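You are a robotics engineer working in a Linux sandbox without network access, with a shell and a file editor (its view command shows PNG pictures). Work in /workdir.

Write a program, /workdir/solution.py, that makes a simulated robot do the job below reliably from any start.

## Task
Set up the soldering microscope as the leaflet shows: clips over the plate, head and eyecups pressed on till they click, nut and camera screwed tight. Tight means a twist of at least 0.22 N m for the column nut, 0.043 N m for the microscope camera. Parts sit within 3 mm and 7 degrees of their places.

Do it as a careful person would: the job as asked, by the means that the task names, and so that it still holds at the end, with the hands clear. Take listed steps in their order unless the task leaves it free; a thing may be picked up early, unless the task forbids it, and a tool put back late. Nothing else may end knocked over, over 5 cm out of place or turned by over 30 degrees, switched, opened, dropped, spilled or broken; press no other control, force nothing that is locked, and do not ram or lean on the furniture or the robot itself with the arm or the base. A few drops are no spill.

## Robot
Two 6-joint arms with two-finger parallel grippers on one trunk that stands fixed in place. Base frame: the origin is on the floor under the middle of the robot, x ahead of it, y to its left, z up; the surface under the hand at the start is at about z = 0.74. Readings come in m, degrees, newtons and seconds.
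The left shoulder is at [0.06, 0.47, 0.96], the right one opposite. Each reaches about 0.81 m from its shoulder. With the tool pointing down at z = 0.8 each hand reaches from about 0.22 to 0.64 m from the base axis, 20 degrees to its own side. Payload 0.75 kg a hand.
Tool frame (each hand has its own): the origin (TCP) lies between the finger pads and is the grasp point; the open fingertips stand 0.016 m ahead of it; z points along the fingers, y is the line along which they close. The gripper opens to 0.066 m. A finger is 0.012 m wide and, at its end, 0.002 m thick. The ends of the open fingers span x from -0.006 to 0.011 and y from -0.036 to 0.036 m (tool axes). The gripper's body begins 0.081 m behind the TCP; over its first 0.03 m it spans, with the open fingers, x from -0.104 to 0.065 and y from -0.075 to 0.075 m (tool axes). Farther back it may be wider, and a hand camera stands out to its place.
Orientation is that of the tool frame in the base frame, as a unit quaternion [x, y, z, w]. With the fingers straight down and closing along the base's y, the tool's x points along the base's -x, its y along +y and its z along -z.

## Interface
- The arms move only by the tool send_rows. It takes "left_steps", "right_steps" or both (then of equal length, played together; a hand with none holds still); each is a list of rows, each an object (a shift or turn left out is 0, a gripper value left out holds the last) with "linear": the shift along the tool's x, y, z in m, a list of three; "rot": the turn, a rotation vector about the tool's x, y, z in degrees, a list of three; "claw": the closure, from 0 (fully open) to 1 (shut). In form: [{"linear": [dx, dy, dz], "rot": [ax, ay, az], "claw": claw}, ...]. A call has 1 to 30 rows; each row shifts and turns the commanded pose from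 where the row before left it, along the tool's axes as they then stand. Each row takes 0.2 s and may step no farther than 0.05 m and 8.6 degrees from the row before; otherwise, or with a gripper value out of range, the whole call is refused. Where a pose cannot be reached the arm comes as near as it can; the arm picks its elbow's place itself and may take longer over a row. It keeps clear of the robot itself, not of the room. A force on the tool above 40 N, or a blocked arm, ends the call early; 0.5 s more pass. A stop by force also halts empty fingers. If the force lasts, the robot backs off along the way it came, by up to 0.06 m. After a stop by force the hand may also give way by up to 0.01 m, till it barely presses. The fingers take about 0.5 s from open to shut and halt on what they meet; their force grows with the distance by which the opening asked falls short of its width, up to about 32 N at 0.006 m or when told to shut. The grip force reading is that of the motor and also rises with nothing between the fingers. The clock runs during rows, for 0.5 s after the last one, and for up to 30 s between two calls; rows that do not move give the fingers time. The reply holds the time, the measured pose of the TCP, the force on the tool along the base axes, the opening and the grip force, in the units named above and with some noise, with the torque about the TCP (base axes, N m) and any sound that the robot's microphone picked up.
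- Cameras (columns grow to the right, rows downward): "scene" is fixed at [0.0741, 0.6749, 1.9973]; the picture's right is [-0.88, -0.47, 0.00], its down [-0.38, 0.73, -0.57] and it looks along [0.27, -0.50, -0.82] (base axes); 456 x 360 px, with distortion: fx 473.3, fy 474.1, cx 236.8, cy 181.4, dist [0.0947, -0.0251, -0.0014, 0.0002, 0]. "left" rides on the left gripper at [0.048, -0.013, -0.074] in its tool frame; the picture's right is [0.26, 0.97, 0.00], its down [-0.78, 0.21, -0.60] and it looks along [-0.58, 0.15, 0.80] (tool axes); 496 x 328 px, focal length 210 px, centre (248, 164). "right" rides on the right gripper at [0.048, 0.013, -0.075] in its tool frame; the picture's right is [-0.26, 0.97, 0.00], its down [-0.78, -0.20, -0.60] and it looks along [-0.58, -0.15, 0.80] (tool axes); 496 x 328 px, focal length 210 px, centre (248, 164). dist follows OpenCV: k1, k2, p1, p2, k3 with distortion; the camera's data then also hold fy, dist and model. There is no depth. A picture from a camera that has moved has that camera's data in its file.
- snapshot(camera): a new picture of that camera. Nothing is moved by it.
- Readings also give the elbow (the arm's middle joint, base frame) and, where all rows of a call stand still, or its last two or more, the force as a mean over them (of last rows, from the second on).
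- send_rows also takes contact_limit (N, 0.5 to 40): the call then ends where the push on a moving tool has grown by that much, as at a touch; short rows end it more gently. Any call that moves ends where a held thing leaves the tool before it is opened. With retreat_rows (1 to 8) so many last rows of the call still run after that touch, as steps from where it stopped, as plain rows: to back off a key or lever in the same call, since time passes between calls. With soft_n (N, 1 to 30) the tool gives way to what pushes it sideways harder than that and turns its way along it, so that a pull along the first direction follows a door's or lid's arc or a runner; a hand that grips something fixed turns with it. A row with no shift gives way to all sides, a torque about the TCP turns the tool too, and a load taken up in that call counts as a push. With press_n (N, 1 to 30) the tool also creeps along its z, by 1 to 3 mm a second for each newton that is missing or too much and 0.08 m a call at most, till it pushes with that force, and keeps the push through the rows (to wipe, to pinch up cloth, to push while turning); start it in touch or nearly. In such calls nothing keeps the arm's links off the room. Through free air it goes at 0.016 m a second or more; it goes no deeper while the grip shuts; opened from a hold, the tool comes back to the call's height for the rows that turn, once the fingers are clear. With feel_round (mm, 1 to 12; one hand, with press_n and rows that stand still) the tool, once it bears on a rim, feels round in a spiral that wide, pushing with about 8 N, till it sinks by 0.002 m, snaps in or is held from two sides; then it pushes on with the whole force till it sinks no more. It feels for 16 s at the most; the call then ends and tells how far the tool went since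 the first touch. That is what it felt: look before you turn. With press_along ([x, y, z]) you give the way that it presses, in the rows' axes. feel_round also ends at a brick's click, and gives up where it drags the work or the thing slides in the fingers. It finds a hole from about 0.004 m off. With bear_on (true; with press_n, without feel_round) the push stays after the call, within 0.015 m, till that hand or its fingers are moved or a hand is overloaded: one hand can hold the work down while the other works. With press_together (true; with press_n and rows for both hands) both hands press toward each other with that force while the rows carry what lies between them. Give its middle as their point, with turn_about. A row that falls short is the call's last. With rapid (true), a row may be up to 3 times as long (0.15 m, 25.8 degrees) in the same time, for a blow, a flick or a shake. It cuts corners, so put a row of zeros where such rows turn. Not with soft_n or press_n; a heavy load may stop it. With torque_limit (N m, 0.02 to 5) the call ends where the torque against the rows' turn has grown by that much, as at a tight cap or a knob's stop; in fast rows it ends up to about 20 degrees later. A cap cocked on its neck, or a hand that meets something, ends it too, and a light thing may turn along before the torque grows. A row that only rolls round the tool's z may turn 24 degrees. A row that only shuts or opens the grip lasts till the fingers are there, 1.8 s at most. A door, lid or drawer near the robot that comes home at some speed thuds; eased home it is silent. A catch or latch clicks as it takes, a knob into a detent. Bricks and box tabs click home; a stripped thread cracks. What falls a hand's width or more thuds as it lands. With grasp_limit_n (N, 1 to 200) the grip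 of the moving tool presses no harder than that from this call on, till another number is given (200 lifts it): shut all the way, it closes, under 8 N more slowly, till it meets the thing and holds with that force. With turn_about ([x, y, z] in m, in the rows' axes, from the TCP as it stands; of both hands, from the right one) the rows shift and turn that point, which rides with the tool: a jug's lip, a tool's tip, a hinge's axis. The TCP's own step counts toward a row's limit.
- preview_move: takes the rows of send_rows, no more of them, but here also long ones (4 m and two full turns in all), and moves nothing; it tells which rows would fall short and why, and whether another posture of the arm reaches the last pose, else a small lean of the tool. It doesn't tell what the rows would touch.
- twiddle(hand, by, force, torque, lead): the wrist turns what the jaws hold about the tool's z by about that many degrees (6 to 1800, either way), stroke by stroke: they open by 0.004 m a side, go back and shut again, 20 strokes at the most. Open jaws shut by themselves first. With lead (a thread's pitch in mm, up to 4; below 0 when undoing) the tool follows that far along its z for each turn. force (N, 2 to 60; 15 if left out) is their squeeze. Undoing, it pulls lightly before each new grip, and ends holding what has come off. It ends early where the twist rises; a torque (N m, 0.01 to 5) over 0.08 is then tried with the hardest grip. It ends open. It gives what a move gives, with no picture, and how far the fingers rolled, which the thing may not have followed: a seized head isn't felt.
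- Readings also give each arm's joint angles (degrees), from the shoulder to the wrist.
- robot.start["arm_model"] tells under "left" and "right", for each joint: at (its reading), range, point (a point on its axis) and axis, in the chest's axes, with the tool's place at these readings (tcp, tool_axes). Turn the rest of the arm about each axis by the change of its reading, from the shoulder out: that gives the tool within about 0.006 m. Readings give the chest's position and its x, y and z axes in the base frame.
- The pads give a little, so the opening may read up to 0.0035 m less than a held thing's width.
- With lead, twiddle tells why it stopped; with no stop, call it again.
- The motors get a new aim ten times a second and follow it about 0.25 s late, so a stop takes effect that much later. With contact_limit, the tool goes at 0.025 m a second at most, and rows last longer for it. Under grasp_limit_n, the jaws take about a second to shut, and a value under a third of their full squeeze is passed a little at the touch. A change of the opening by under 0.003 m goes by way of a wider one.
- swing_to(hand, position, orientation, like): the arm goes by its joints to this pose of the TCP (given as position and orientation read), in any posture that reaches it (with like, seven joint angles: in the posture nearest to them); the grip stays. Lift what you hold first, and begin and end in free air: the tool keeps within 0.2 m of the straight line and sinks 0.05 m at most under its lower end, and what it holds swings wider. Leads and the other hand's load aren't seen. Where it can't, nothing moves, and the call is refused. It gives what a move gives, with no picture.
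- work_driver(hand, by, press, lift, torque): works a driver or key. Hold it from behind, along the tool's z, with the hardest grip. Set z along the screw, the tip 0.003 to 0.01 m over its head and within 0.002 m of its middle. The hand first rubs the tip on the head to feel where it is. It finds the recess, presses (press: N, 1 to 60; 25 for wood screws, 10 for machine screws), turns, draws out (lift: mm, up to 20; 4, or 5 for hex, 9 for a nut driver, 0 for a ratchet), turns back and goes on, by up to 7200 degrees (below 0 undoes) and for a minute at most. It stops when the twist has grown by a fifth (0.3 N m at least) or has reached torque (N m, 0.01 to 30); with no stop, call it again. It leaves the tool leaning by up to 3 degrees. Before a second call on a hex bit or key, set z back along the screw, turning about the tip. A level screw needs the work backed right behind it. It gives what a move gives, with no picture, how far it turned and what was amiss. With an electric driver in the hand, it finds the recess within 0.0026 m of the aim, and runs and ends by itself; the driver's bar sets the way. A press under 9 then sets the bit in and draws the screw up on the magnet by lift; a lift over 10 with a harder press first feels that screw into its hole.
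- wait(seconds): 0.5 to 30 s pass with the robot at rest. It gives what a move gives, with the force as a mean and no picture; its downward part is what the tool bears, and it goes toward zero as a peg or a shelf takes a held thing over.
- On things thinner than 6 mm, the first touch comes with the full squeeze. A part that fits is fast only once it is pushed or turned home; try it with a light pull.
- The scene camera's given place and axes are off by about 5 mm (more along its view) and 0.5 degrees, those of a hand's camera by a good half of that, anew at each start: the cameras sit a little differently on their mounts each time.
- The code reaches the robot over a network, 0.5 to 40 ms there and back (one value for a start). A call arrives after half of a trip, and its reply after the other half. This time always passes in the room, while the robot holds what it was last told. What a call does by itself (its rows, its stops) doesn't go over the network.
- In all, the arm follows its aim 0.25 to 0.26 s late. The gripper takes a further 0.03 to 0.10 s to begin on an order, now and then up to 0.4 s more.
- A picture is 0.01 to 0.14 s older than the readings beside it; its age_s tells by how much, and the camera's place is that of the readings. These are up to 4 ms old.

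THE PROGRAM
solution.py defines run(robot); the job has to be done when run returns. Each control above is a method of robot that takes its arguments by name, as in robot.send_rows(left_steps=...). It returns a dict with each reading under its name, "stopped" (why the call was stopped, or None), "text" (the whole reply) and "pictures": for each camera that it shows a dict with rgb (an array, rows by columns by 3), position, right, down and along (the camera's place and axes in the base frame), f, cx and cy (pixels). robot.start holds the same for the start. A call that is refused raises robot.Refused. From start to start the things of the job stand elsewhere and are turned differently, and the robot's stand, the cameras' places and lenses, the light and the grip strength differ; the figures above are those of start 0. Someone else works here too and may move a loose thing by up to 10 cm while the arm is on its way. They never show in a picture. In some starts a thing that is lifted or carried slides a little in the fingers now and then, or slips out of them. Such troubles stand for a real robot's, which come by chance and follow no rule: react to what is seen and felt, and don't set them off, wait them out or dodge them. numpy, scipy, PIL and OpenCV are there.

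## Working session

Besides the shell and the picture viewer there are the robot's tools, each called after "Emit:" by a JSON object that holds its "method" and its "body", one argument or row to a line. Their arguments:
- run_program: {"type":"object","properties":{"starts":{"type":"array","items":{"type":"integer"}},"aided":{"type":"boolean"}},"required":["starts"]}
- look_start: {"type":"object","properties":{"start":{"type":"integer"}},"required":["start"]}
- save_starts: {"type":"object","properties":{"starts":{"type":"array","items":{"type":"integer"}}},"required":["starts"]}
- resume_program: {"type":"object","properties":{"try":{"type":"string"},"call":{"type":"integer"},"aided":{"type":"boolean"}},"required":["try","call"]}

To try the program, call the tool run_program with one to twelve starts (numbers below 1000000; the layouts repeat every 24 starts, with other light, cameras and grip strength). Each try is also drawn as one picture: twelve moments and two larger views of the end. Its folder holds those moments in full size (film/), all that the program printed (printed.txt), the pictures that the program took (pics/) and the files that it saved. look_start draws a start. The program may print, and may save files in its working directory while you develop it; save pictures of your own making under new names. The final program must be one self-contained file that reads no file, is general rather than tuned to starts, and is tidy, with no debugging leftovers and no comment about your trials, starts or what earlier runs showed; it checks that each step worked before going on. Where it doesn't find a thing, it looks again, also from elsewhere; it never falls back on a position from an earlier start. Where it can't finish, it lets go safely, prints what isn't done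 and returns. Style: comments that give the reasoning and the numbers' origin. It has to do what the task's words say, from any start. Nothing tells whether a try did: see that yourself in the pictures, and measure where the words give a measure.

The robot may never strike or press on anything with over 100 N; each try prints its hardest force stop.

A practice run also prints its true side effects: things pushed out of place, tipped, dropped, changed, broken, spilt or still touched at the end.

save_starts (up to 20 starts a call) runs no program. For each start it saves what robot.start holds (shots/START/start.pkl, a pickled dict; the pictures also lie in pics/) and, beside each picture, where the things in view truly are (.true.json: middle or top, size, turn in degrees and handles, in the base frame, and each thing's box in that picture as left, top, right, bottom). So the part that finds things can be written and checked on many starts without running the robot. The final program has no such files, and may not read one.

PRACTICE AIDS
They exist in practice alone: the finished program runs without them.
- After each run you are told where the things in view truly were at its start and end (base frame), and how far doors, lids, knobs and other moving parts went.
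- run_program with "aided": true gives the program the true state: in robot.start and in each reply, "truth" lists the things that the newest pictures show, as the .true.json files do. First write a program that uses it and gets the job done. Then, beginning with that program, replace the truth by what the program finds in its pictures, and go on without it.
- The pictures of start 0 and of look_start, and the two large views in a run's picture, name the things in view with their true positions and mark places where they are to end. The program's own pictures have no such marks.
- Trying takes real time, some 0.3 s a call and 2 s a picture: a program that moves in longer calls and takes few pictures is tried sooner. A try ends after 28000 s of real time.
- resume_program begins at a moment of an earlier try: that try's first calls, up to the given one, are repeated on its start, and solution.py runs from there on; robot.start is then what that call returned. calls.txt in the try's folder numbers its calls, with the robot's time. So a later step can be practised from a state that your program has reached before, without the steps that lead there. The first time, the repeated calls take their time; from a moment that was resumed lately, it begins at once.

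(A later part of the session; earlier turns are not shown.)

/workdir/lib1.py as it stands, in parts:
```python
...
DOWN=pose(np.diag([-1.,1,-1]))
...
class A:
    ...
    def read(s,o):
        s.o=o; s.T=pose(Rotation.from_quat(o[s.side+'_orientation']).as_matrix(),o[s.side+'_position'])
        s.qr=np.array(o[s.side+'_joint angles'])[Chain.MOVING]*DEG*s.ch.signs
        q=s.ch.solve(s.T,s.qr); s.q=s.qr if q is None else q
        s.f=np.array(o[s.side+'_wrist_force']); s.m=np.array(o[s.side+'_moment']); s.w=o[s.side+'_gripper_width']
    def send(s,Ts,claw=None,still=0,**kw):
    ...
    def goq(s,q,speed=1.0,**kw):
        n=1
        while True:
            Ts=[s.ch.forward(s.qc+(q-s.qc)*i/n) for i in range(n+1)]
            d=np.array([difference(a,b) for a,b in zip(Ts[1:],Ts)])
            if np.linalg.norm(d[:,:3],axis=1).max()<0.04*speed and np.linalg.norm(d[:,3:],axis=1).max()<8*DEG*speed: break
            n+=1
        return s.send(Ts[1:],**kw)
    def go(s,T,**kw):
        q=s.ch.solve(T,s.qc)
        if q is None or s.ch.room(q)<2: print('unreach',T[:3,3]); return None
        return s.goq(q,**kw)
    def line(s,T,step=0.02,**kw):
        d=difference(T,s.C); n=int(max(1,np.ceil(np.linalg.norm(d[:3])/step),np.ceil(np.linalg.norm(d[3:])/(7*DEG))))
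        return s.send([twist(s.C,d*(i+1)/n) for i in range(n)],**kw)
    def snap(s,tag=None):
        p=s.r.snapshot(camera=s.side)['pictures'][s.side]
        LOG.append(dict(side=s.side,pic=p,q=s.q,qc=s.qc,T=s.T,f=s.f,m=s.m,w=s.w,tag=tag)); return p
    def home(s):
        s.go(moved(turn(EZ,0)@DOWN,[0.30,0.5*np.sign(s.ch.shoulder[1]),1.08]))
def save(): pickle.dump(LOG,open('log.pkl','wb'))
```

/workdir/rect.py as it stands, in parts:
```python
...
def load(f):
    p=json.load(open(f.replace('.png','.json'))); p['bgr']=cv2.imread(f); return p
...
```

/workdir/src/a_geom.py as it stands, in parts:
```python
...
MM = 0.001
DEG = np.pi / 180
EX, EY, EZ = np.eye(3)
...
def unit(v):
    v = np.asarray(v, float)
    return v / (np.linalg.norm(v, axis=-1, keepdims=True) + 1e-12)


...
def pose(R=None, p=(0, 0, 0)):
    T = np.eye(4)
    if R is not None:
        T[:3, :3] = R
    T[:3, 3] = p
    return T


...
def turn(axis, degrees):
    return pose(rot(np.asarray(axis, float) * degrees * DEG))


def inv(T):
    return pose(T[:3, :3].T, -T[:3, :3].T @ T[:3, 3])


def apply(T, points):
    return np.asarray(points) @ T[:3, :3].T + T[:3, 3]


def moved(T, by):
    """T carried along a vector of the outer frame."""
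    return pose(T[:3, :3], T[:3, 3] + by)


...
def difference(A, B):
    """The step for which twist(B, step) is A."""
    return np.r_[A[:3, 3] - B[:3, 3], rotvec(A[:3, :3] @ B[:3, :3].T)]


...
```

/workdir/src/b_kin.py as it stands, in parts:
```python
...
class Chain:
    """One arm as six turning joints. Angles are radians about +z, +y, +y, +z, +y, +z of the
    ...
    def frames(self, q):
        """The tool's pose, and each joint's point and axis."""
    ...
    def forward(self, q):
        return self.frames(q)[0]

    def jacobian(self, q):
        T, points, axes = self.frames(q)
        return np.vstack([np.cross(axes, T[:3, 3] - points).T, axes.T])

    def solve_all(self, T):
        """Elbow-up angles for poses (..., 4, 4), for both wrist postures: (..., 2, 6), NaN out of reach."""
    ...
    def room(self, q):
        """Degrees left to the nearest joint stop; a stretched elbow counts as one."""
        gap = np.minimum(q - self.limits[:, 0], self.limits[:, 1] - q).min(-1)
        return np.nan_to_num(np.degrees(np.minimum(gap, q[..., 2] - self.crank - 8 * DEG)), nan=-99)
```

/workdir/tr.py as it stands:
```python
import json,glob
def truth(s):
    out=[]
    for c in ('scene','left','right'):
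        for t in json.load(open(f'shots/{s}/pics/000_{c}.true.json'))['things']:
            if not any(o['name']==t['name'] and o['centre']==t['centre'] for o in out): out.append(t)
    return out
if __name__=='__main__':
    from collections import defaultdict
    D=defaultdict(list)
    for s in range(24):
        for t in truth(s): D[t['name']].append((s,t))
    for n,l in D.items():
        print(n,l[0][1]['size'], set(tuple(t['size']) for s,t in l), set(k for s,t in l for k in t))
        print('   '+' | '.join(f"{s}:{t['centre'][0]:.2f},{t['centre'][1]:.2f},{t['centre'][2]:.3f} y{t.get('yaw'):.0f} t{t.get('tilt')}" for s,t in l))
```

```bash
cd /workdir && cat > an.py <<'EOF'
exec(open('src/a_geom.py').read()); exec(open('src/b_kin.py').read())
import pickle,sys,json
np.set_printoptions(precision=2,suppress=True,linewidth=200)
def chain(s,side):
    st=pickle.load(open(f'shots/{s%24}/start.pkl','rb')); return Chain(st['arm_model'][side],np.round(st['chest position'],2))
EOF
python3 -c "
exec(open('an.py').read())
L=pickle.load(open('runs/006_start0/log.pkl','rb'))
for e in L[22:66]:
    ch=chain(0,e['side']); qr=np.array(e['o'][e['side']+'_joint angles'])[Chain.MOVING]*DEG*ch.signs
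    d=difference(e['T'],e['C']); J=ch.jacobian(qr); tau=J.T@np.r_[e['o'][e['side']+'_wrist_force'],e['o'][e['side']+'_moment']]
    print(e['o']['t'],d[:3]*1000,d[3:]/DEG,'rd',(qr-e['qc'])/DEG,'ik-rd',(e['q']-qr)[1:3]/DEG,'tau',tau)
print(qr/DEG)
" | sed 's/  */ /g'
```

```text
34.9 [-0.52 -0.25 7.12] [-1.05 -0.58 0.22] rd [ 0.14 -1.06 0.65 -0.45 -0.5 -0.27] ik-rd [-0.13 0.11] tau [-0.02 -1.01 -0.52 -0.01 -0.05 0. ]
35.9 [0.34 2.61 2.32] [-0.22 0.09 -0. ] rd [ 0.34 -0.56 0.55 -0.25 -0.1 0.23] ik-rd [ 0.01 -0. ] tau [ 0.28 1.33 2.97 -0.13 2.6 0.02]
36.8 [1.17 2.7 1.3 ] [0.04 0.13 0.28] rd [ 0.34 -0.06 -0.15 -0.15 0.3 0.13] ik-rd [ 0.01 -0.02] tau [0.51 1.21 2.31 0.13 1.95 0.02]
37.5 [ 0.97 2.53 -6.14] [0.56 0.75 0.15] rd [ 0.34 0.44 0.35 -0.15 0.1 0.33] ik-rd [ 0.08 -0.15] tau [-0.17 1.27 1.27 -0.1 0.81 0.02]
38.2 [ 1.74 1.27 -4.71] [0.28 0.76 0.17] rd [ 0.34 0.94 -0.95 -0.25 0.7 0.23] ik-rd [0.02 0.05] tau [0.19 1.51 1.98 0.02 1.39 0.02]
39.0 [ 1.38 0.13 -11.5 ] [ 0.61 1.21 -0.1 ] rd [ 0.24 1.44 -0.55 -0.45 0.4 0.33] ik-rd [-0.11 0.23] tau [-0.48 -1.26 -3.83 0.04 -3.88 0.01]
39.7 [ -0.1 -0.5 -12.6] [1.03 1.17 0.09] rd [ 0.04 1.34 -0.15 -0.05 0.5 -0.07] ik-rd [-0.03 0.09] tau [-0.37 0.28 -1.85 -0.01 -2.42 0.01]
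40.4 [ 0.99 -0.03 -12.42] [0.9 1.22 0.13] rd [ 0.14 1.44 -0.25 -0.25 0.4 0.03] ik-rd [-0.04 -0.03] tau [-0.11 -1.05 -3.33 0.15 -3.45 -0.02]
41.3 [ 0.36 -0.16 -12.15] [1.01 1.13 0.19] rd [ 0.04 1.14 0.15 -0.15 0.2 -0.07] ik-rd [ 0.08 -0.16] tau [-0.3 2.48 0.7 -0.13 -0.81 -0.03]
42.0 [ 1.11 1.13 -10.05] [ 1.19 1.21 -0.02] rd [ 0.24 1.34 -0.65 -0.15 1. 0.23] ik-rd [ 0.12 -0.27] tau [-0.36 1.88 0.77 -0.11 -0.35 0.02]
42.8 [ 1.06 1.03 -11.17] [ 1.04 1.19 -0.02] rd [ 0.24 0.94 0.25 -0.15 0.5 0.13] ik-rd [ 0. -0.02] tau [-0.33 -0.59 -2.49 0.01 -2.79 0.04]
43.6 [-0.79 -1.29 -9.22] [0.49 0.78 0.03] rd [-0.01 0.39 1.1 -0.2 -0.55 -0.12] ik-rd [-0.1 0.05] tau [-0.41 -0.38 -2.39 -0.04 -2.81 -0.03]
44.3 [-1.1 -0.95 -8. ] [ 0.2 0.81 -0.16] rd [ 0.04 0.04 1.35 -0.55 -0.7 0.03] ik-rd [-0.08 0.18] tau [-0.26 -1.28 -3.28 0.03 -3.23 -0. ]
45.0 [-2.57 -1.05 -6.61] [ 0.47 0.61 -0.15] rd [-0.21 -0.21 1.5 -0.2 -0.65 -0.02] ik-rd [ 0.04 -0.01] tau [-0.36 2.7 2.34 -0.25 1.1 0.03]
45.9 [-2.49 -1.37 2.95] [-0.32 0.17 -0.02] rd [-0.16 -0.16 -0.15 -0.35 0.3 -0.17] ik-rd [ 0.08 -0.31] tau [-0.21 -1.09 -1.01 -0.07 -0.49 -0.04]
46.6 [-0.8 -0.81 5.21] [-0.7 -0.14 0.12] rd [ 0.04 -0.16 -0.75 -0.45 0.3 -0.17] ik-rd [-0.06 0.18] tau [-0.13 0.01 1.46 -0.16 1.79 0.03]
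47.4 [-1.64 -1.16 5.25] [-0.68 -0.26 -0.17] rd [-0.06 -0.36 -0.35 -0.35 0.1 -0.07] ik-rd [-0.23 0.45] tau [-0.07 -1.7 -1.29 -0.03 -0.47 -0.02]
48.3 [-0.9 -0.1 5.4] [-0.82 -0.33 0.16] rd [ 0.04 -0.76 0.35 -0.35 -0.3 -0.17] ik-rd [-0.13 0.25] tau [ 0.76 1.1 2.39 0.08 2.16 -0.05]
59.5 [-2.7 -0.89 5.92] [-0.33 0.17 0.37] rd [-0.16 -0.1 -1.03 -0.29 1.09 -0.36] ik-rd [ 0.04 -0.05] tau [ 0.52 -0.83 0.53 0.1 1.3 0.01]
60.4 [-0.76 3.44 2.02] [ 0.28 -0.04 0.31] rd [ 0.12 -0.86 1.16 0.27 -0.11 0. ] ik-rd [ 0. -0.01] tau [-0.01 1.53 3.24 0.11 3.14 0.02]
61.7 [ -2.71 -3.39 -13.19] [ 0.88 0.85 -0.29] rd [-0.36 0.68 1.15 -0.29 -0.64 -0.04] ik-rd [ 0.19 -0.32] tau [-0.17 -1.2 -3.38 -0.07 -3.46 0. ]
63.2 [-1.87 1.28 3.35] [-0.79 0.16 0.12] rd [ 0.19 -1.25 1.51 -0.78 -0.68 -0.18] ik-rd [ 0.05 -0.05] tau [ 0.27 0.11 1.43 -0.07 1.67 0.03]
64.4 [-1.08 -1.21 -8.92] [0.82 0.78 0. ] rd [-0.18 0.75 0.24 0.02 0.16 -0.03] ik-rd [ 0.06 -0.13] tau [-0.23 1.99 1.35 -0.02 0.32 0. ]
65.3 [ -2.65 -5.63 -10.89] [-0.01 0.84 -0.08] rd [-0.32 0.66 0.77 -0.68 -0.82 -0.51] ik-rd [ 0.13 -0.2 ] tau [-1.11 -0.68 -3.51 -0.24 -4.02 -0.02]
66.2 [-1.18 -1.58 -4.17] [-0.11 0.7 0.17] rd [-0.05 0.5 -0.21 -0.6 0.27 -0.18] ik-rd [-0.03 -0.03] tau [-0.95 -1.08 -2.07 -0.12 -1.84 -0.01]
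67.5 [-1.05 0.14 2.88] [-0.14 -0.36 0.12] rd [-0.05 -0.72 0.72 -0.04 -0.26 -0.15] ik-rd [ 0.05 -0.07] tau [0.42 1.72 3.19 0.16 2.63 0.01]
68.8 [-1.84 0.15 1.69] [-0.27 0.18 -0.14] rd [ 0.03 -0.59 0.74 -0.28 -0.16 0.18] ik-rd [ 0.03 -0.01] tau [-0.25 1.15 2.83 0.02 2.69 -0. ]
70.0 [ -3.4 -2.32 -12.43] [ 0.63 1.38 -0.42] rd [-0.21 0.65 0.89 -0.72 -0.22 0.13] ik-rd [ 0.06 -0.09] tau [-0.97 -1.05 -3.75 -0.12 -3.85 0. ]
71.0 [ 0.47 -2.11 -11.05] [0.55 0.78 0. ] rd [-0.02 1.18 -0.03 -0.18 -0.13 -0.2 ] ik-rd [-0.06 0.12] tau [-0.53 -1.06 -3.81 -0.05 -3.9 0.03]
72.0 [-0.14 2.02 2.59] [-0.23 0.11 0.37] rd [ 0.3 -0.4 0.19 -0.32 0.19 -0.14] ik-rd [-0.17 0.4 ] tau [-0.03 -0.19 0.89 0.09 1.31 -0.04]
72.9 [ -1.22 0.15 -14.68] [0.87 2.07 0.1 ] rd [ 0.12 1.57 -0.19 -0.69 0.79 -0.05] ik-rd [-0.06 0.08] tau [ 0.09 1.87 -0. -0.01 -1.07 0.02]
74.0 [-1.4 -0.24 2.84] [-0.31 -0.03 -0.36] rd [-0.06 -0.57 0.58 -0.28 -0.18 0.26] ik-rd [ 0. -0.06] tau [ 0.03 1.42 3.27 -0.05 3.03 0.01]
75.7 [ 1.36 -0.59 -9.47] [0.59 1.11 0.25] rd [ 0.15 1.78 -1.61 -0.41 1.04 0.22] ik-rd [-0.07 0.08] tau [ 0.54 1.47 0.46 -0.03 -0.46 0.01]
76.8 [-0.63 -0.63 -2.59] [ 0.09 -0. -0.25] rd [-0.11 -0.21 0.92 0.03 -0.7 0.18] ik-rd [ 0.07 -0.16] tau [-0.07 -0.17 -0.85 -0.01 -1.04 0.02]
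77.7 [ 0.54 -1.29 -13.28] [1.03 1.14 0.02] rd [-0.11 1.21 0.34 -0.04 -0.02 -0.08] ik-rd [ 0.16 -0.31] tau [ 0.35 1.5 0.05 0.2 -1.07 -0.03]
78.4 [ 0.29 0.5 -7.94] [ 0.68 1.48 -0.01] rd [ 0.3 1.39 -1.19 -0.61 1.31 0.07] ik-rd [ 0.06 -0.08] tau [ 0.02 -0.88 -3.55 -0.1 -3.77 0.03]
79.3 [-4.09 -1.43 4.66] [-0.69 0.1 -0.2 ] rd [-0.26 -1.03 1.12 -0.52 -0.49 -0.18] ik-rd [ 0.15 -0.4 ] tau [-0.03 1.49 3.13 -0.2 2.87 0.04]
80.7 [-0.38 -0.93 -9.88] [0.09 1.03 0.2 ] rd [ 0.16 0.56 1.01 -0.66 -0.65 -0.28] ik-rd [ 0. -0.17] tau [-0.79 -0.57 -3.08 -0.12 -3.36 -0.02]
81.8 [-3.8 1.93 3.57] [ 0.17 0.04 -0.2 ] rd [-0.11 -1.15 1.4 0.06 -0.02 0.09] ik-rd [-0.1 0.18] tau [-0.53 1.79 3.25 -0.04 2.89 -0.02]
82.9 [-3.28 -0.89 3.04] [-0.1 0.49 0.08] rd [-0.17 0.12 -0.91 -0.41 1.05 -0.31] ik-rd [-0.02 0.09] tau [-0.04 1.82 3.2 -0. 2.89 0.03]
84.2 [-0.28 -2.26 3.4 ] [-0.97 0.12 -0.05] rd [ 0.1 0.09 -1.12 -0.78 0.38 0.03] ik-rd [0.03 0.06] tau [ 0.24 0.52 1.66 -0.14 1.7 0.01]
85.5 [-1.83 -1.52 -6.22] [ 0.54 0.13 -0.34] rd [-0.3 0.38 0.57 0.16 -0.37 0.07] ik-rd [-0.14 0.21] tau [-0.22 -0.38 -0.95 0.08 -0.85 0.03]
86.7 [ 2.21 0.83 -13.46] [0.72 1.22 0.32] rd [ 0.26 1.26 0.06 -0.28 0.23 -0.01] ik-rd [-0.2 0.37] tau [-0.34 -0.79 -3.11 0.05 -3.51 -0.03]
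90.3 [ 0.1 0.9 -3.2] [-1.03 -0.23 0. ] rd [ 0.97 -0.04 0.62 -1. -0.59 0.97] ik-rd [-0.02 0.04] tau [-0.1 -0.22 -1.78 -0.02 -1.23 0.02]
[ 8.1 -22.1 109. -1. 93.1 8.1]
```

```bash
cd /workdir && cat > e4.py <<'EOF'
def run(robot):
    L=A(robot,'left'); R=A(robot,'right')
    f=open('out.txt','w')
    R.home()
    for pos in ([0.40,0.20,0.95],):
        T0=moved(DOWN,pos); L.go(T0)
        def rep(tag):
            d=difference(L.T,T0); print(tag,(L.C-T0)[:3,3]*1000,d[:3]*1000,d[3:]/DEG,L.f,(L.qr-L.qc)/DEG,file=f)
        for i in range(5): L.send([L.C]); rep('z')
        for ax in (EX,EY,EZ):
            for k in ([1,2,3,4,5,6,5,4,3,2,1,0] if ax is not EZ else [2,4,6,8,10,12,14,12,10,8,6,4,2,0]):
                L.send([moved(T0,ax*k*MM)]); rep('s')
        for trial in range(6):
            v=np.random.default_rng(trial).normal(size=3)*0.02
            L.line(moved(T0,v)); L.line(T0); rep('plain')
            ax=np.array([1,1,2.5,0.03/MM,0.03/MM,0.03/MM])*MM
            q0=L.qc.copy(); amp=np.array([1,2,2,1.5,1.5,1.5])*DEG*0.6
            L.send([L.ch.forward(q0+amp*a) for a in (1,1,-.8,-.8,.6,.6,-.45,-.45,.3,.3,-.15,-.15,0)]); rep('dith')
    save()
EOF
cat src/a_geom.py src/b_kin.py lib1.py e4.py > solution.py
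```

```text
(no output)
```

Emit:
{"method": "run_program", "body": {
  "starts": [0]
}}

```text
start 0: the program ran to its end; ended at 64 s after 63 calls; force stops 0; side effects: none; picture: runs/007_start0/film.png
truly, at the start (base frame, m): stage plate middle [0.343, 0.288, 0.751], turned -151.0 degrees; stage clip middle [0.363, 0.128, 0.753], turned -27.0 degrees; stage clip middle [0.338, 0.194, 0.753], turned 12.0 degrees; long spacer middle [0.519, 0.232, 0.785], turned 133.0 degrees; focus arm middle [0.494, 0.136, 0.773], turned -90.0 degrees; red collar middle [0.325, 0.052, 0.754], turned -173.0 degrees; ring light middle [0.438, 0.267, 0.762], turned -145.0 degrees; zoom body middle [0.636, -0.149, 0.785], turned -61.0 degrees; eyepiece middle [0.414, -0.236, 0.773], turned -5.0 degrees; eyepiece middle [0.417, -0.599, 0.755], turned -38.0 degrees; camera adapter middle [0.394, -0.298, 0.776], turned -173.0 degrees; column nut middle [0.471, 0.387, 0.748], turned 69.0 degrees; microscope head middle [0.54, -0.407, 0.784], turned -126.0 degrees; eyecup middle [0.659, -0.234, 0.748], turned 129.0 degrees; eyecup middle [0.649, -0.354, 0.748], turned -164.0 degrees; microscope camera middle [0.437, -0.412, 0.769], turned 76.0 degrees
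truly, at the end (base frame, m): stage plate middle [0.343, 0.288, 0.751], turned -151.0 degrees; stage clip middle [0.363, 0.128, 0.753], turned -27.0 degrees; stage clip middle [0.338, 0.194, 0.753], turned 12.0 degrees; long spacer middle [0.519, 0.232, 0.785], turned 133.0 degrees; focus arm middle [0.494, 0.136, 0.773], turned -90.0 degrees; red collar middle [0.325, 0.052, 0.754], turned -173.0 degrees; ring light middle [0.438, 0.267, 0.762], turned -145.0 degrees; zoom body middle [0.636, -0.149, 0.785], turned -61.0 degrees; eyepiece middle [0.414, -0.236, 0.773], turned -5.0 degrees; eyepiece middle [0.417, -0.599, 0.755], turned -38.0 degrees; camera adapter middle [0.394, -0.298, 0.776], turned -173.0 degrees; column nut middle [0.471, 0.387, 0.748], turned 69.0 degrees; microscope head middle [0.54, -0.407, 0.784], turned -126.0 degrees; eyecup middle [0.659, -0.234, 0.748], turned 129.0 degrees; eyecup middle [0.649, -0.354, 0.748], turned -164.0 degrees; microscope camera middle [0.437, -0.412, 0.769], turned 76.0 degrees
```

```bash
cd /workdir; cat runs/007_start0/out.txt | sed 's/  */ /g'
```

```text
z [ 0. -0. 0.] [ 0.4 -0.1 -4.8] [0.23 1.03 0.23] [ 8.3 -7.2 0.1] [ 0.15 0.94 -0.53 -0.4 0.59 0.15]
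z [ 0. -0. 0.] [ 0.1 0. -4.7] [0.23 1.03 0.23] [ 8.1 -6.6 0. ] [ 0.15 0.94 -0.43 -0.4 0.49 0.15]
z [ 0. -0. 0.] [ 0.1 0. -4.7] [0.23 1.03 0.23] [ 8.1 -5.7 0.1] [ 0.15 0.94 -0.43 -0.4 0.49 0.15]
z [ 0. -0. 0.] [ 0. 0. -4.6] [0.23 1.03 0.23] [ 7.8 -5.2 -0.1] [ 0.15 0.94 -0.43 -0.4 0.49 0.15]
z [ 0. -0. 0.] [ 0. 0.1 -4.5] [0.23 1.03 0.23] [ 7.7 -5.4 -0.6] [ 0.15 0.94 -0.43 -0.4 0.49 0.15]
s [1. 0. 0.] [-0.1 0.1 -4.5] [0.23 1.03 0.23] [ 7.1 -5.7 -0.2] [ 0.07 0.7 -0.22 -0.4 0.42 0.07]
s [2. 0. 0.] [-0.1 0.1 -4.4] [0.34 0.92 0. ] [ 3.4 -1.7 -2.1] [-0.01 0.55 0. -0.4 0.34 0.19]
s [3. 0. 0.] [ 0. 0.1 -4.2] [0.34 0.92 0. ] [ 3.6 -2.1 -2. ] [-0.09 0.41 0.22 -0.4 0.27 0.11]
s [4. 0. 0.] [ 1.6 0.3 -3.2] [0.11 0.8 0. ] [-2.6 1.1 -3.3] [ 0.03 0.26 0.24 -0.4 0.2 0.23]
s [5. 0. 0.] [ 2.4 -0.2 -2.5] [ 0. 0.57 -0.11] [-1.8 1.4 -3.2] [-0.05 0.11 0.27 -0.4 0.12 0.15]
s [6. 0. 0.] [ 2.8 0.1 -2.3] [ 0. 0.57 -0.11] [-2.5 1.1 -2.1] [-0.03 -0.03 0.49 -0.4 0.05 0.17]
s [5. 0. 0.] [ 2.8 0.1 -2.2] [0. 0.57 0. ] [-1.6 0.7 -1.7] [ 0.05 0.11 0.27 -0.4 0.12 0.25]
s [4. 0. 0.] [ 2.9 0.1 -2.1] [0. 0.57 0. ] [-0.4 0.2 -2.2] [ 0.13 0.26 0.04 -0.4 0.2 0.33]
s [3. 0. 0.] [ 2.9 0.1 -2. ] [0. 0.57 0. ] [ 0.9 -0.5 -1.1] [ 0.21 0.41 -0.18 -0.4 0.27 0.41]
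s [2. 0. 0.] [ 2.9 0.1 -2. ] [0. 0.57 0. ] [ 4.9 -3.9 1.3] [ 0.29 0.55 -0.4 -0.4 0.34 0.49]
s [1. 0. 0.] [ 2.7 0.2 -2.2] [0. 0.57 0. ] [ 6. -5. 0.4] [ 0.37 0.7 -0.62 -0.4 0.42 0.47]
s [0. 0. 0.] [ 2.3 0.5 -2.5] [0. 0.69 0. ] [ 6.8 -5.2 0.3] [ 0.45 0.74 -0.73 -0.4 0.49 0.55]
s [0. 1. 0.] [ 1.3 1.1 -4.4] [0.11 0.8 0. ] [ 8. -6.4 0.2] [ 0.35 0.86 -0.51 -0.4 0.35 0.45]
s [0. 2. 0.] [ 0. 2.3 -6. ] [0.34 1.03 0. ] [ 9. -7. 0.3] [ 0.25 0.87 -0.18 -0.4 0.21 0.35]
s [0. 3. 0.] [-0.7 2.6 -5.6] [0.34 1.03 0. ] [ 7.8 -7. -0.1] [ 0.14 0.89 -0.15 -0.4 0.26 0.24]
s [0. 4. 0.] [-0.8 2.8 -5.2] [0.23 0.92 0. ] [ 8.4 -5.9 -1. ] [ 0.04 0.9 -0.32 -0.4 0.32 0.14]
s [0. 5. 0.] [-1.1 4. -5.9] [0.34 1.03 0. ] [ 8.3 -6.8 0.5] [ 0.03 0.92 -0.19 -0.4 0.27 0.23]
s [0. 6. 0.] [-0.6 5.4 -5.8] [0.34 1.03 0. ] [ 8.1 -6.4 0.7] [ 0.13 0.93 -0.26 -0.4 0.33 0.23]
s [0. 5. 0.] [-0.7 5.5 -6.2] [0.34 1.03 0. ] [ 3.6 -3.4 -2.1] [ 0.23 0.82 0.01 -0.4 0.17 0.33]
s [0. 4. 0.] [-0.6 5.4 -6. ] [0.23 1.03 0. ] [ 0.6 -0.8 -3.8] [ 0.34 0.7 0.18 -0.4 0.12 0.44]
s [0. 3. 0.] [-0.3 5.1 -5.5] [0.23 0.92 0.11] [-0.5 1.5 -3.8] [ 0.44 0.59 0.25 -0.4 0.06 0.44]
s [0. 2. 0.] [-0.7 4. -4.9] [0.23 0.92 0.11] [-0.9 1.3 -3.4] [ 0.35 0.47 0.22 -0.4 0.11 0.45]
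s [0. 1. 0.] [-1.6 2.8 -4.4] [0.23 0.92 0.11] [-0.7 2. -3. ] [ 0.25 0.36 0.39 -0.4 0.05 0.35]
s [0. 0. 0.] [-1. 2.4 -3.7] [0.11 0.8 0.11] [-1.9 1.1 -3.2] [ 0.35 0.24 0.37 -0.5 0.09 0.45]
s [0. 0. 2.] [-0.8 2.4 -2.2] [0.11 0.8 0.11] [-1.4 0.9 -3.8] [ 0.35 0.34 0.41 -0.5 0.15 0.45]
s [0. 0. 4.] [-1. 2.4 -0.8] [0.23 0.92 0.11] [-0.1 0. -3.7] [ 0.35 0.34 0.46 -0.5 0.1 0.45]
s [0. 0. 6.] [-0.9 2.4 -0.4] [0.23 1.03 0.11] [-0.4 -0.3 -3.7] [ 0.35 0.44 0.61 -0.5 -0.05 0.45]
s [0. 0. 8.] [-1.2 2.3 0.5] [0.34 1.03 0.11] [ 0.4 -0.7 -3.8] [ 0.35 0.53 0.66 -0.5 -0.2 0.45]
s [ 0. 0. 10.] [-1.4 2. 0.9] [0.34 1.03 0.11] [ 0.7 -0.9 -4.7] [ 0.25 0.63 0.82 -0.4 -0.44 0.35]
s [ 0. 0. 12.] [-1.3 1.2 3.9] [0.34 1.03 0.11] [ 0.9 0. -4.4] [ 0.15 0.72 0.58 -0.4 -0.29 0.25]
s [ 0. 0. 14.] [-1.1 0.7 5.8] [0.34 1.03 0.11] [ 0.3 -0.3 -4.7] [ 0.15 0.8 0.44 -0.4 -0.24 0.25]
s [ 0. 0. 12.] [-0.9 0.5 6. ] [0.34 0.92 0.11] [ 5.5 -4.1 -1. ] [ 0.15 0.72 0.18 -0.4 0.11 0.25]
s [ 0. 0. 10.] [-0.5 0.4 6.2] [0.23 0.8 0.11] [ 4.8 -3.1 -0.3] [ 0.15 0.53 -0.08 -0.4 0.26 0.25]
s [0. 0. 8.] [ 0.3 -0.4 6.4] [0. 0.57 0.11] [ 6.2 -4.2 0. ] [ 0.15 0.43 -0.34 -0.4 0.3 0.25]
s [0. 0. 6.] [0.1 0.3 3.5] [-0.11 0.46 0.11] [ 7.6 -5.5 0.7] [ 0.15 0.34 0.01 -0.4 0.05 0.25]
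s [0. 0. 4.] [0.1 0. 2.8] [-0.11 0.34 0.11] [ 6.2 -4.6 1.4] [ 0.15 0.24 -0.14 -0.4 0.1 0.25]
s [0. 0. 2.] [ 0.4 -0.1 2. ] [-0.23 0.34 0.11] [ 3.7 -3.6 1.5] [ 0.15 0.14 -0.19 -0.4 0.25 0.25]
s [0. 0. 0.] [ 0.5 -0.3 1.5] [-0.34 0.23 0.11] [ 4.2 -2.8 1.9] [ 0.15 0.04 -0.33 -0.4 0.29 0.25]
plain [0. 0. 0.] [ 0.6 -1. 1.4] [-0.46 0.11 0.11] [ 3.2 -2.2 2.4] [ 0.05 0.04 -0.33 -0.4 0.19 0.15]
dith [ 0. -0. 0.] [-1.3 -1.9 0.4] [-0.46 0. -0.11] [-1.2 1.7 -1. ] [-0.15 -0.16 0.17 -0.4 -0.21 0.05]
plain [0. 0. 0.] [-2.6 1.6 0.8] [ 0. 0.46 -0.23] [ 0.6 -0.2 0.4] [ 0.15 -0.36 0.47 -0.4 0.29 0.45]
dith [ 0. -0. 0.] [-0.1 -0.7 0.7] [-0.46 0.11 0. ] [-2.9 2.4 -1.6] [ 0.05 -0.06 -0.13 -0.4 -0.01 0.25]
plain [0. 0. 0.] [ 1.6 -2.5 -5.4] [0. 0.57 0.11] [ 8.2 -6.2 -0.3] [ 0.05 1.14 -0.63 -0.4 -0.01 0.05]
dith [0. 0. 0.] [-1.4 -0.3 -1.9] [-0.23 0.46 0.11] [ 1.5 -0.7 -1. ] [ 0.05 0.04 0.27 -0.5 -0.01 0.15]
plain [0. 0. 0.] [-1.3 -0.4 -5.4] [0.23 1.03 0. ] [ 8. -5.9 -0.3] [ 0.05 0.74 -0.03 -0.5 0.19 0.25]
dith [ 0. -0. 0.] [-1.3 0.3 -1.9] [-0.34 0.23 0. ] [-0.5 0.1 -1.3] [ 0.15 -0.16 0.57 -0.5 -0.51 0.35]
plain [0. 0. 0.] [-2.2 -1.3 6.5] [-0.69 -0.34 0. ] [ 0.3 -0.9 4.4] [-0.15 -0.86 -0.03 -0.5 0.29 0.05]
dith [ 0. -0. 0.] [-1. 1. -1.] [-0.46 0.46 0. ] [ 0.3 -0.7 0.9] [ 0.25 -0.16 0.37 -0.6 -0.11 0.45]
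plain [0. 0. 0.] [ 0.5 -1. -2.9] [-0.46 0.23 0.11] [ 5.7 -4.3 -0.8] [ 0.15 0.24 0.27 -0.6 -0.51 0.25]
dith [0. 0. 0.] [-1. -1.9 -1.6] [-0.46 0.34 0. ] [-1.1 1.1 -2.1] [-0.05 0.14 0.07 -0.5 -0.21 0.15]
```

```bash
cd /workdir && cat > e5.py <<'EOF'
def run(robot):
    L=A(robot,'left'); R=A(robot,'right')
    R.home()
    L.go(moved(DOWN,[0.36,0.10,1.02]))
    look=turn(EZ,60)@turn(EY,-75)@DOWN
    R.go(moved(look,[0.27,-0.12,1.10]))
    for yaw,claw in ((0,0),(-30,0),(-75,0),(-120,0),(-120,1),(-30,1),(15,0),(60,0),(105,0)):
        o=L.go(moved(turn(EZ,yaw)@DOWN,[0.36,0.10,1.02]),claw=claw,still=3)
        R.snap(dict(T=L.T,w=L.w,q=L.q))
        if claw: L.snap()
    save()
EOF
cat src/a_geom.py src/b_kin.py lib1.py e5.py > solution.py
```

```text
(no output)
```

Emit:
{"method": "run_program", "body": {
  "starts": [0]
}}

```text
start 0: the program ran to its end; ended at 27 s after 23 calls; force stops 0; side effects: none; picture: runs/008_start0/film.png
truly, at the start (base frame, m): stage plate middle [0.343, 0.288, 0.751], turned -151.0 degrees; stage clip middle [0.363, 0.128, 0.753], turned -27.0 degrees; stage clip middle [0.338, 0.194, 0.753], turned 12.0 degrees; long spacer middle [0.519, 0.232, 0.785], turned 133.0 degrees; focus arm middle [0.494, 0.136, 0.773], turned -90.0 degrees; red collar middle [0.325, 0.052, 0.754], turned -173.0 degrees; ring light middle [0.438, 0.267, 0.762], turned -145.0 degrees; zoom body middle [0.636, -0.149, 0.785], turned -61.0 degrees; eyepiece middle [0.414, -0.236, 0.773], turned -5.0 degrees; eyepiece middle [0.417, -0.599, 0.755], turned -38.0 degrees; camera adapter middle [0.394, -0.298, 0.776], turned -173.0 degrees; column nut middle [0.471, 0.387, 0.748], turned 69.0 degrees; microscope head middle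 [0.54, -0.407, 0.784], turned -126.0 degrees; eyecup middle [0.659, -0.234, 0.748], turned 129.0 degrees; eyecup middle [0.649, -0.354, 0.748], turned -164.0 degrees; microscope camera middle [0.437, -0.412, 0.769], turned 76.0 degrees
truly, at the end (base frame, m): stage plate middle [0.343, 0.288, 0.751], turned -151.0 degrees; stage clip middle [0.363, 0.128, 0.753], turned -27.0 degrees; stage clip middle [0.338, 0.194, 0.753], turned 12.0 degrees; long spacer middle [0.519, 0.232, 0.785], turned 133.0 degrees; focus arm middle [0.494, 0.136, 0.773], turned -90.0 degrees; red collar middle [0.325, 0.052, 0.754], turned -173.0 degrees; ring light middle [0.438, 0.267, 0.762], turned -145.0 degrees; zoom body middle [0.636, -0.149, 0.785], turned -61.0 degrees; eyepiece middle [0.414, -0.236, 0.773], turned -5.0 degrees; eyepiece middle [0.417, -0.599, 0.755], turned -38.0 degrees; camera adapter middle [0.394, -0.298, 0.776], turned -173.0 degrees; column nut middle [0.471, 0.387, 0.748], turned 69.0 degrees; microscope head middle [0.54, -0.407, 0.784], turned -126.0 degrees; eyecup middle [0.659, -0.234, 0.748], turned 129.0 degrees; eyecup middle [0.649, -0.354, 0.748], turned -164.0 degrees; microscope camera middle [0.437, -0.412, 0.769], turned 76.0 degrees
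```

```bash
cd /workdir && python3 -c "
exec(open('an.py').read())
L=[e for e in pickle.load(open('runs/008_start0/log.pkl','rb')) if 'pic' in e]
ims=[cv2.rotate(e['pic']['rgb'][...,::-1].copy(),cv2.ROTATE_180) for e in L]
ims=[(255*(i/255.)**0.6).astype('u1') for i in ims]
while len(ims)<12: ims.append(ims[0]*0)
cv2.imwrite('v/a.png',np.vstack([np.hstack(ims[4*r:4*r+4]) for r in range(3)]))
"
```

```text
(no output)
```

View /workdir/v/a.png

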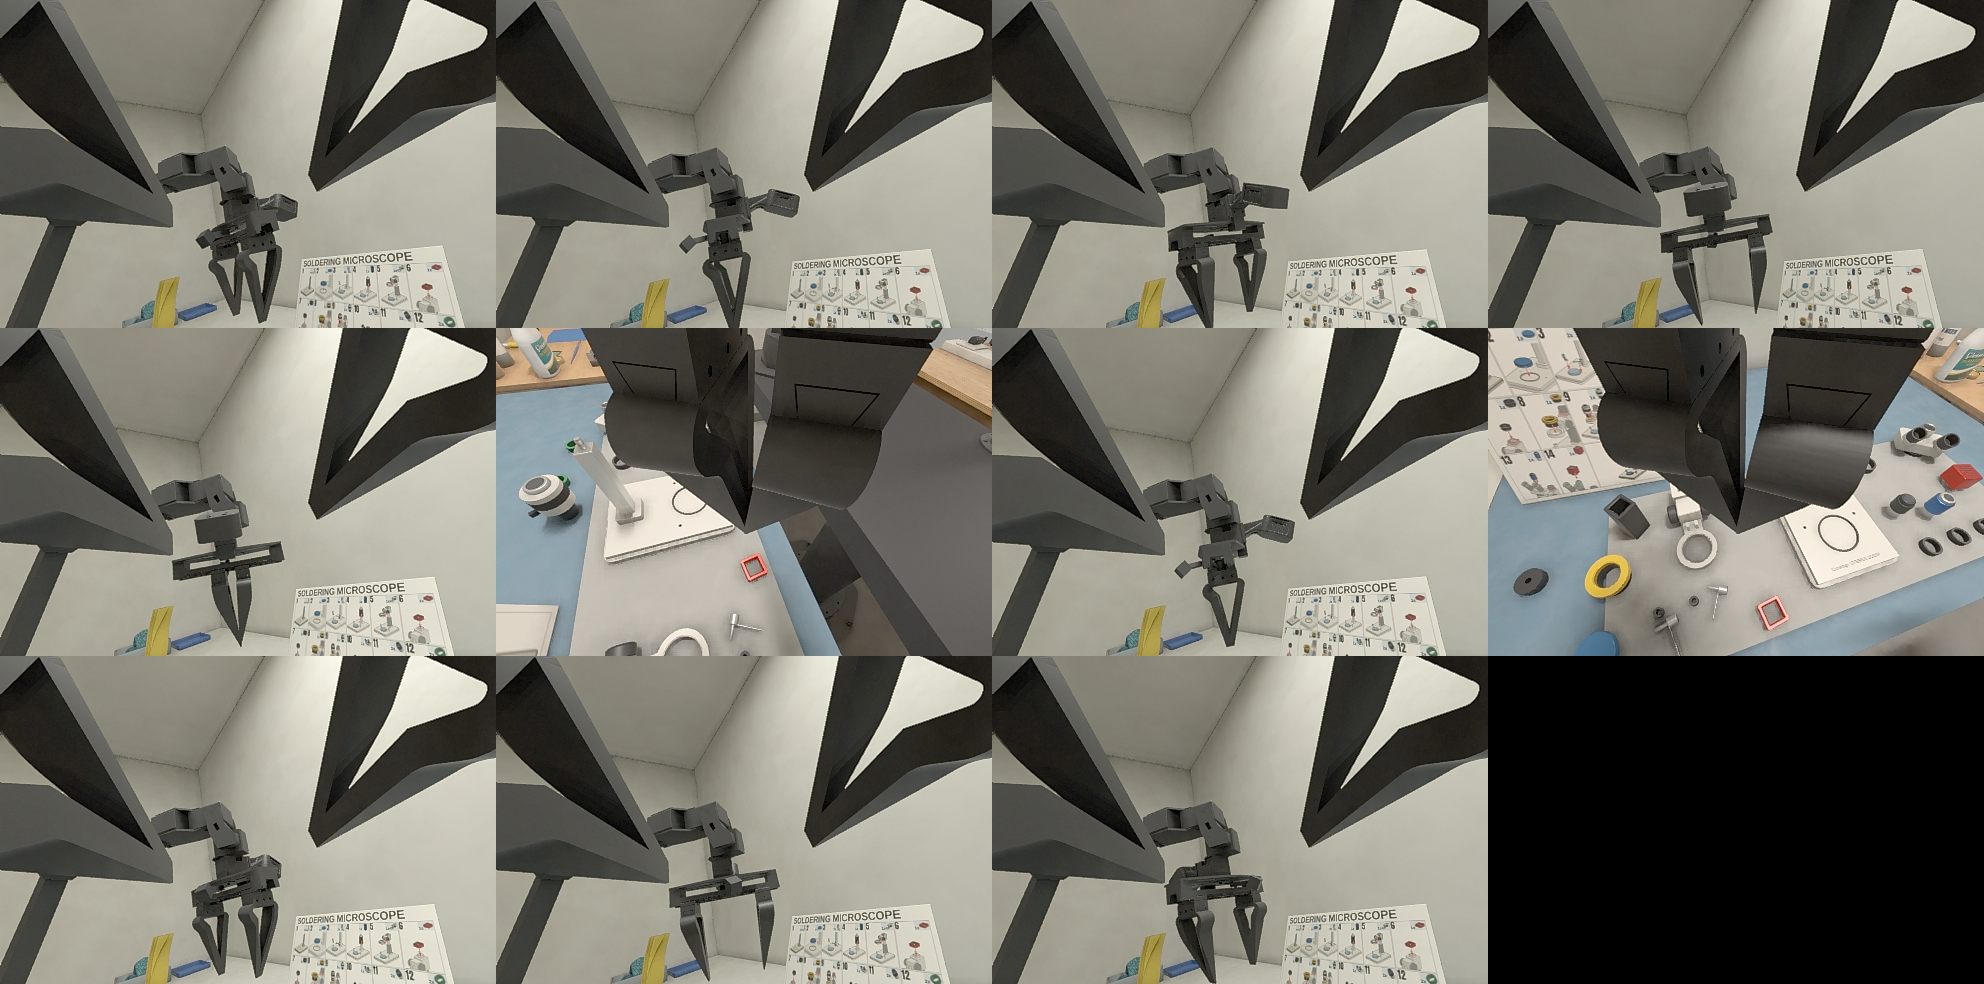

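```bash
cd /workdir && cat >> an.py <<'EOF'
def camT(p): return pose(np.array([p['right'],p['down'],p['along']]).T,p['position'])
def proj(p,X,T=None):
    c=apply(inv(camT(p) if T is None else T),X); return p['cx']+p['f']*c[...,0]/c[...,2],p['cy']+p['f']*c[...,1]/c[...,2]
def ortho(p,o,ex,ey,xr,yr,s=4,T=None,grid=10,gam=0.7):
    a,b=np.meshgrid(np.arange(xr[0],xr[1],1/s),np.arange(yr[0],yr[1],1/s))
    u,v=proj(p,o+(a[...,None]*ex+b[...,None]*ey)*MM,T)
    im=cv2.remap(p['rgb'][...,::-1].copy(),u.astype('f'),v.astype('f'),cv2.INTER_CUBIC); im=(255*(im/255.)**gam).astype('u1')
    if grid:
        ov=im.copy()
        for x in range(int(np.ceil(xr[0]/grid))*grid,xr[1],grid):
            cv2.line(ov,(int((x-xr[0])*s),0),(int((x-xr[0])*s),im.shape[0]),(0,0,255) if x==0 else (255,200,0),1)
            if x%(2*grid)==0: cv2.putText(im,str(x),(int((x-xr[0])*s),12),0,0.45,(0,0,255),1)
        for y in range(int(np.ceil(yr[0]/grid))*grid,yr[1],grid):
            cv2.line(ov,(0,int((y-yr[0])*s)),(im.shape[1],int((y-yr[0])*s)),(0,0,255) if y==0 else (255,200,0),1)
            if y%(2*grid)==0: cv2.putText(im,str(y),(0,int((y-yr[0])*s)),0,0.45,(0,0,255),1)
        im=cv2.addWeighted(im,0.7,ov,0.3,0)
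    return im
EOF
python3 -c "
exec(open('an.py').read())
L=[e for e in pickle.load(open('runs/008_start0/log.pkl','rb')) if 'pic' in e]
o=[]
for i,ax in ((6,0),(4,1),(9,1)):
    e=L[i];T=e['tag']['T']
    o.append(ortho(e['pic'],T[:3,3],T[:3,ax],T[:3,2],(-120,90) if ax==0 else (-100,100),(-240,40),3))
cv2.imwrite('v/a.png',np.hstack(o))
"
```

```text
(no output)
```

View /workdir/v/a.png

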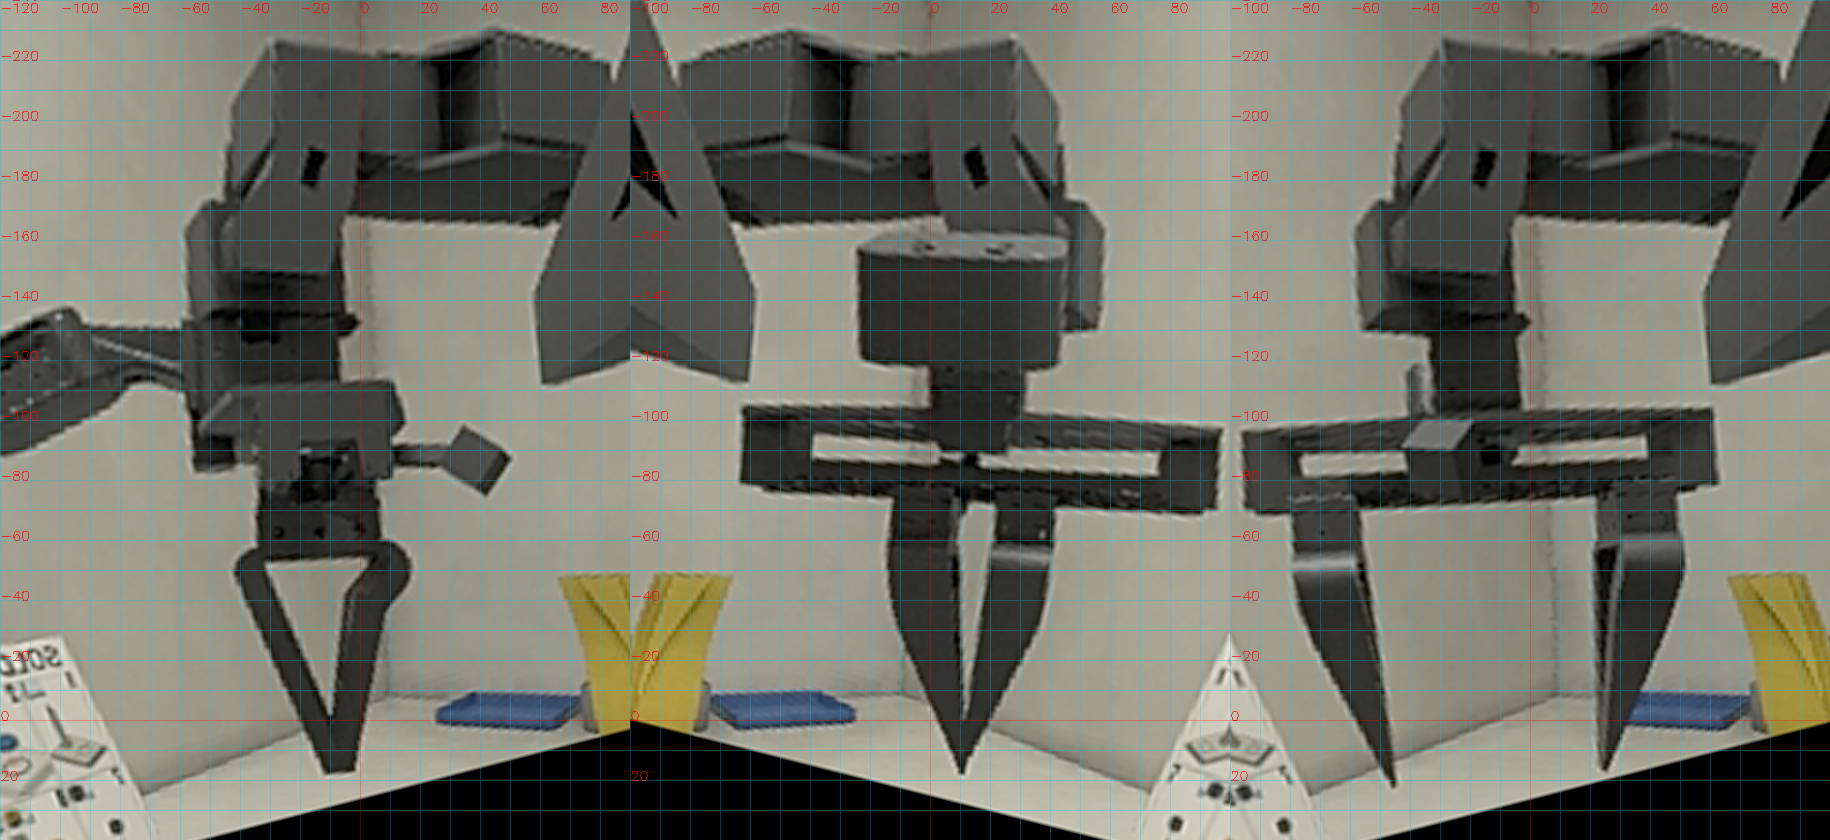

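```bash
cd /workdir && cat > views.py <<'EOF'
# offline planner of safe viewing poses, for measuring parts and arms
exec(open('an.py').read())
from tr import truth
DOWN=pose(np.diag([-1.,1,-1]))
def box_pts(x,y,z,n=3): return np.array(list(itertools.product(np.linspace(*x,n),np.linspace(*y,n),np.linspace(*z,n))))
G=np.vstack([box_pts((-6,11),(-36,36),(0,16)),box_pts((-28,28),(-60,60),(-78,-35)),box_pts((-35,35),(-78,78),(-110,-78),5),box_pts((45,68),(-25,25),(-95,-70)),box_pts((-125,-45),(-28,28),(-140,-85),4),box_pts((-45,35),(-35,35),(-230,-110),4)])*MM
STAND={0:(.442,-.099),1:(.342,.051),2:(.392,.001)}
def stand_of(s):
    t=[t for t in truth(s) if t['name']=='focus arm'][0]
    return {5:(.442,-.049),20:(.392,-.199)}.get(s,(t['centre'][0]-.052,t['centre'][1]-.236))
def clearance(s,ch,q,TR):
    T,pts,_=ch.frames(q); P=apply(T,G); fore=pts[2]+(pts[4]-pts[2])*np.linspace(0,1,8)[:,None]
    P=np.vstack([P,fore]); r=np.r_[np.zeros(len(G)),np.full(8,.035)]
    d=P[:,2]-.765
    sx,sy=stand_of(s)
    d=np.minimum(d,np.maximum(np.hypot(P[:,0]-sx-.07,P[:,1]-sy)-.035,P[:,2]-.935))
    d=np.minimum(d,np.maximum(np.hypot(P[:,0]-sx,P[:,1]-sy)-.13,P[:,2]-.775))
    for t in TR:
        if 'stand' in t['name'] or 'board' in t['name']: continue
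        c=t['centre']; d=np.minimum(d,np.maximum(np.hypot(P[:,0]-c[0],P[:,1]-c[1])-max(t['size'])*.6,P[:,2]-t['foot_top_z'][1]))
    d=np.minimum(d,np.maximum.reduce([-.87*(P[:,0]-.58)+.5*(P[:,2]-.74),sy+.08-P[:,1],P[:,2]-1.02]))
    return (d-r).min()
def candidates(s,side,X,dist,rng,n=600,tilt=55,off=(.012,0,0)):
    ch=chain(s,side); TR=truth(s); out=[]
    for i in range(n):
        az=rng.uniform(0,360); t=rng.uniform(0,tilt); T=turn(EZ,az)@turn(EY,-t)@DOWN@turn(EZ,rng.choice([0,0,0,180,90,-90])+rng.uniform(-20,20))
        T[:3,3]=X-T[:3,:3]@(np.array(off)+[0,0,dist])
        q=ch.solve_all(T)[0]
        if ch.room(q)<6 or q[4]<15*DEG or abs(q[3])>80*DEG: continue
        if clearance(s,ch,q,TR)<.018: continue
        up=moved(T,[0,0,0]); 
        cam=apply(T,[.048,0,-.074]); out.append((q,unit(cam-X),T))
    return out
def spread(c,k):
    if not c: return []
    sel=[max(c,key=lambda a:a[1][2])]
    while len(sel)<min(k,len(c)): sel.append(max(c,key=lambda a:min(np.linalg.norm(a[1]-b[1]) for b in sel)))
    return sel
def connect(s,side,qs,q0):
    ch=chain(s,side); TR=truth(s); out=[]
    def ok(a,b): return all(clearance(s,ch,a+(b-a)*u,TR)>.012 for u in np.linspace(0,1,25))
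    def lift(q,k):
        q=q.copy(); q[1]-=k*DEG; return q
    for q,tag in qs:
        for k in (0,10,20,30,45):
            a,b=lift(q0,k),lift(q,k)
            if ok(q0,a) and ok(a,b) and ok(b,q):
                if k: out+=[(side,list(np.round(a,4)),None),(side,list(np.round(b,4)),None)]
                out.append((side,list(np.round(q,4)),tag)); q0=q; break
        else: print('no path',tag)
    return [(a,[float(x) for x in b],c) for a,b,c in out]
def homeq(s,side): return chain(s,side).solve_all(moved(DOWN,[.3,.5 if side=='left' else -.5,1.08]))[0]
def make(plans):
    src=''.join(open(f).read() for f in ('src/a_geom.py','src/b_kin.py','lib1.py'))
    keyed={tuple(pickle.load(open(f'shots/{s}/start.pkl','rb'))['left_position'][:2]):p for s,p in plans.items()}
    src+=f'''
PL={keyed!r}
def run(robot):
    arms=dict(left=A(robot,'left'),right=A(robot,'right'))
    key=min(PL,key=lambda k:np.hypot(*(np.array(k)-robot.start['left_position'][:2])))
    for a in arms.values(): a.line(moved(a.C,[0,0,0.03])); a.home()
    for side,q,tag in PL[key]:
        arms[side].goq(np.array(q),still=1 if tag else 0)
        if tag: arms[side].snap(tag)
    save()
'''
    open('solution.py','w').write(src)
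if __name__=='__main__':
    rng=np.random.default_rng(0); s=0; plan=[]; sx,sy=stand_of(s); print(sx,sy)
    for side in ('left','right'):
        qs=[]; seen=set()
        for t in truth(s):
            if (t['centre'][1]>0)!=(side=='left'): continue
            n=t['name']+('2' if t['name'] in seen else ''); seen.add(t['name'])
            X=np.array(t['centre']); dist=max(t['size'])*.45+.03
            c=spread(candidates(s,side,X,dist,rng,500),5); print(n,len(c),[int(np.degrees(np.arcsin(a[1][2]))) for a in c])
            qs+=[(a[0],n) for a in c]
        for X,dist,k in (([sx-.02,sy,.77],.07,4),([sx,sy,.77],.17,8),([sx+.07,sy,.92],.05,4),([sx+.07,sy,.8],.09,3),([sx-.1,sy-.25,.75],.08,3)):
            c=spread(candidates(s,side,np.array(X),dist,rng,600,70),k); print('stand',len(c)); qs+=[(a[0],'stand') for a in c]
        plan+=connect(s,side,qs+[(homeq(s,side),None)],homeq(s,side))
    make({s:plan}); print(len(plan))
EOF
time python3 views.py
```

```text
0.442 -0.09999999999999998
stage plate 5 [89, 42, 43, 45, 50]
stage clip 5 [82, 49, 56, 69, 49]
stage clip2 5 [84, 44, 53, 50, 49]
long spacer 0 []
focus arm 5 [88, 28, 37, 43, 51]
red collar 5 [74, 68, 70, 71, 71]
ring light 5 [81, 43, 51, 59, 74]
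column nut 0 []
stand 4
stand 8
stand 0
stand 2
stand 0
no path ring light
zoom body 0 []
eyepiece 0 []
eyepiece2 0 []
camera adapter 0 []
microscope head 5 [80, 61, 65, 62, 63]
eyecup 0 []
eyecup2 0 []
microscope camera 0 []
stand 4
stand 8
stand 1
stand 3
stand 3
no path stand
150
real	0m29.061s
user	0m28.530s
sys	0m0.668s
```

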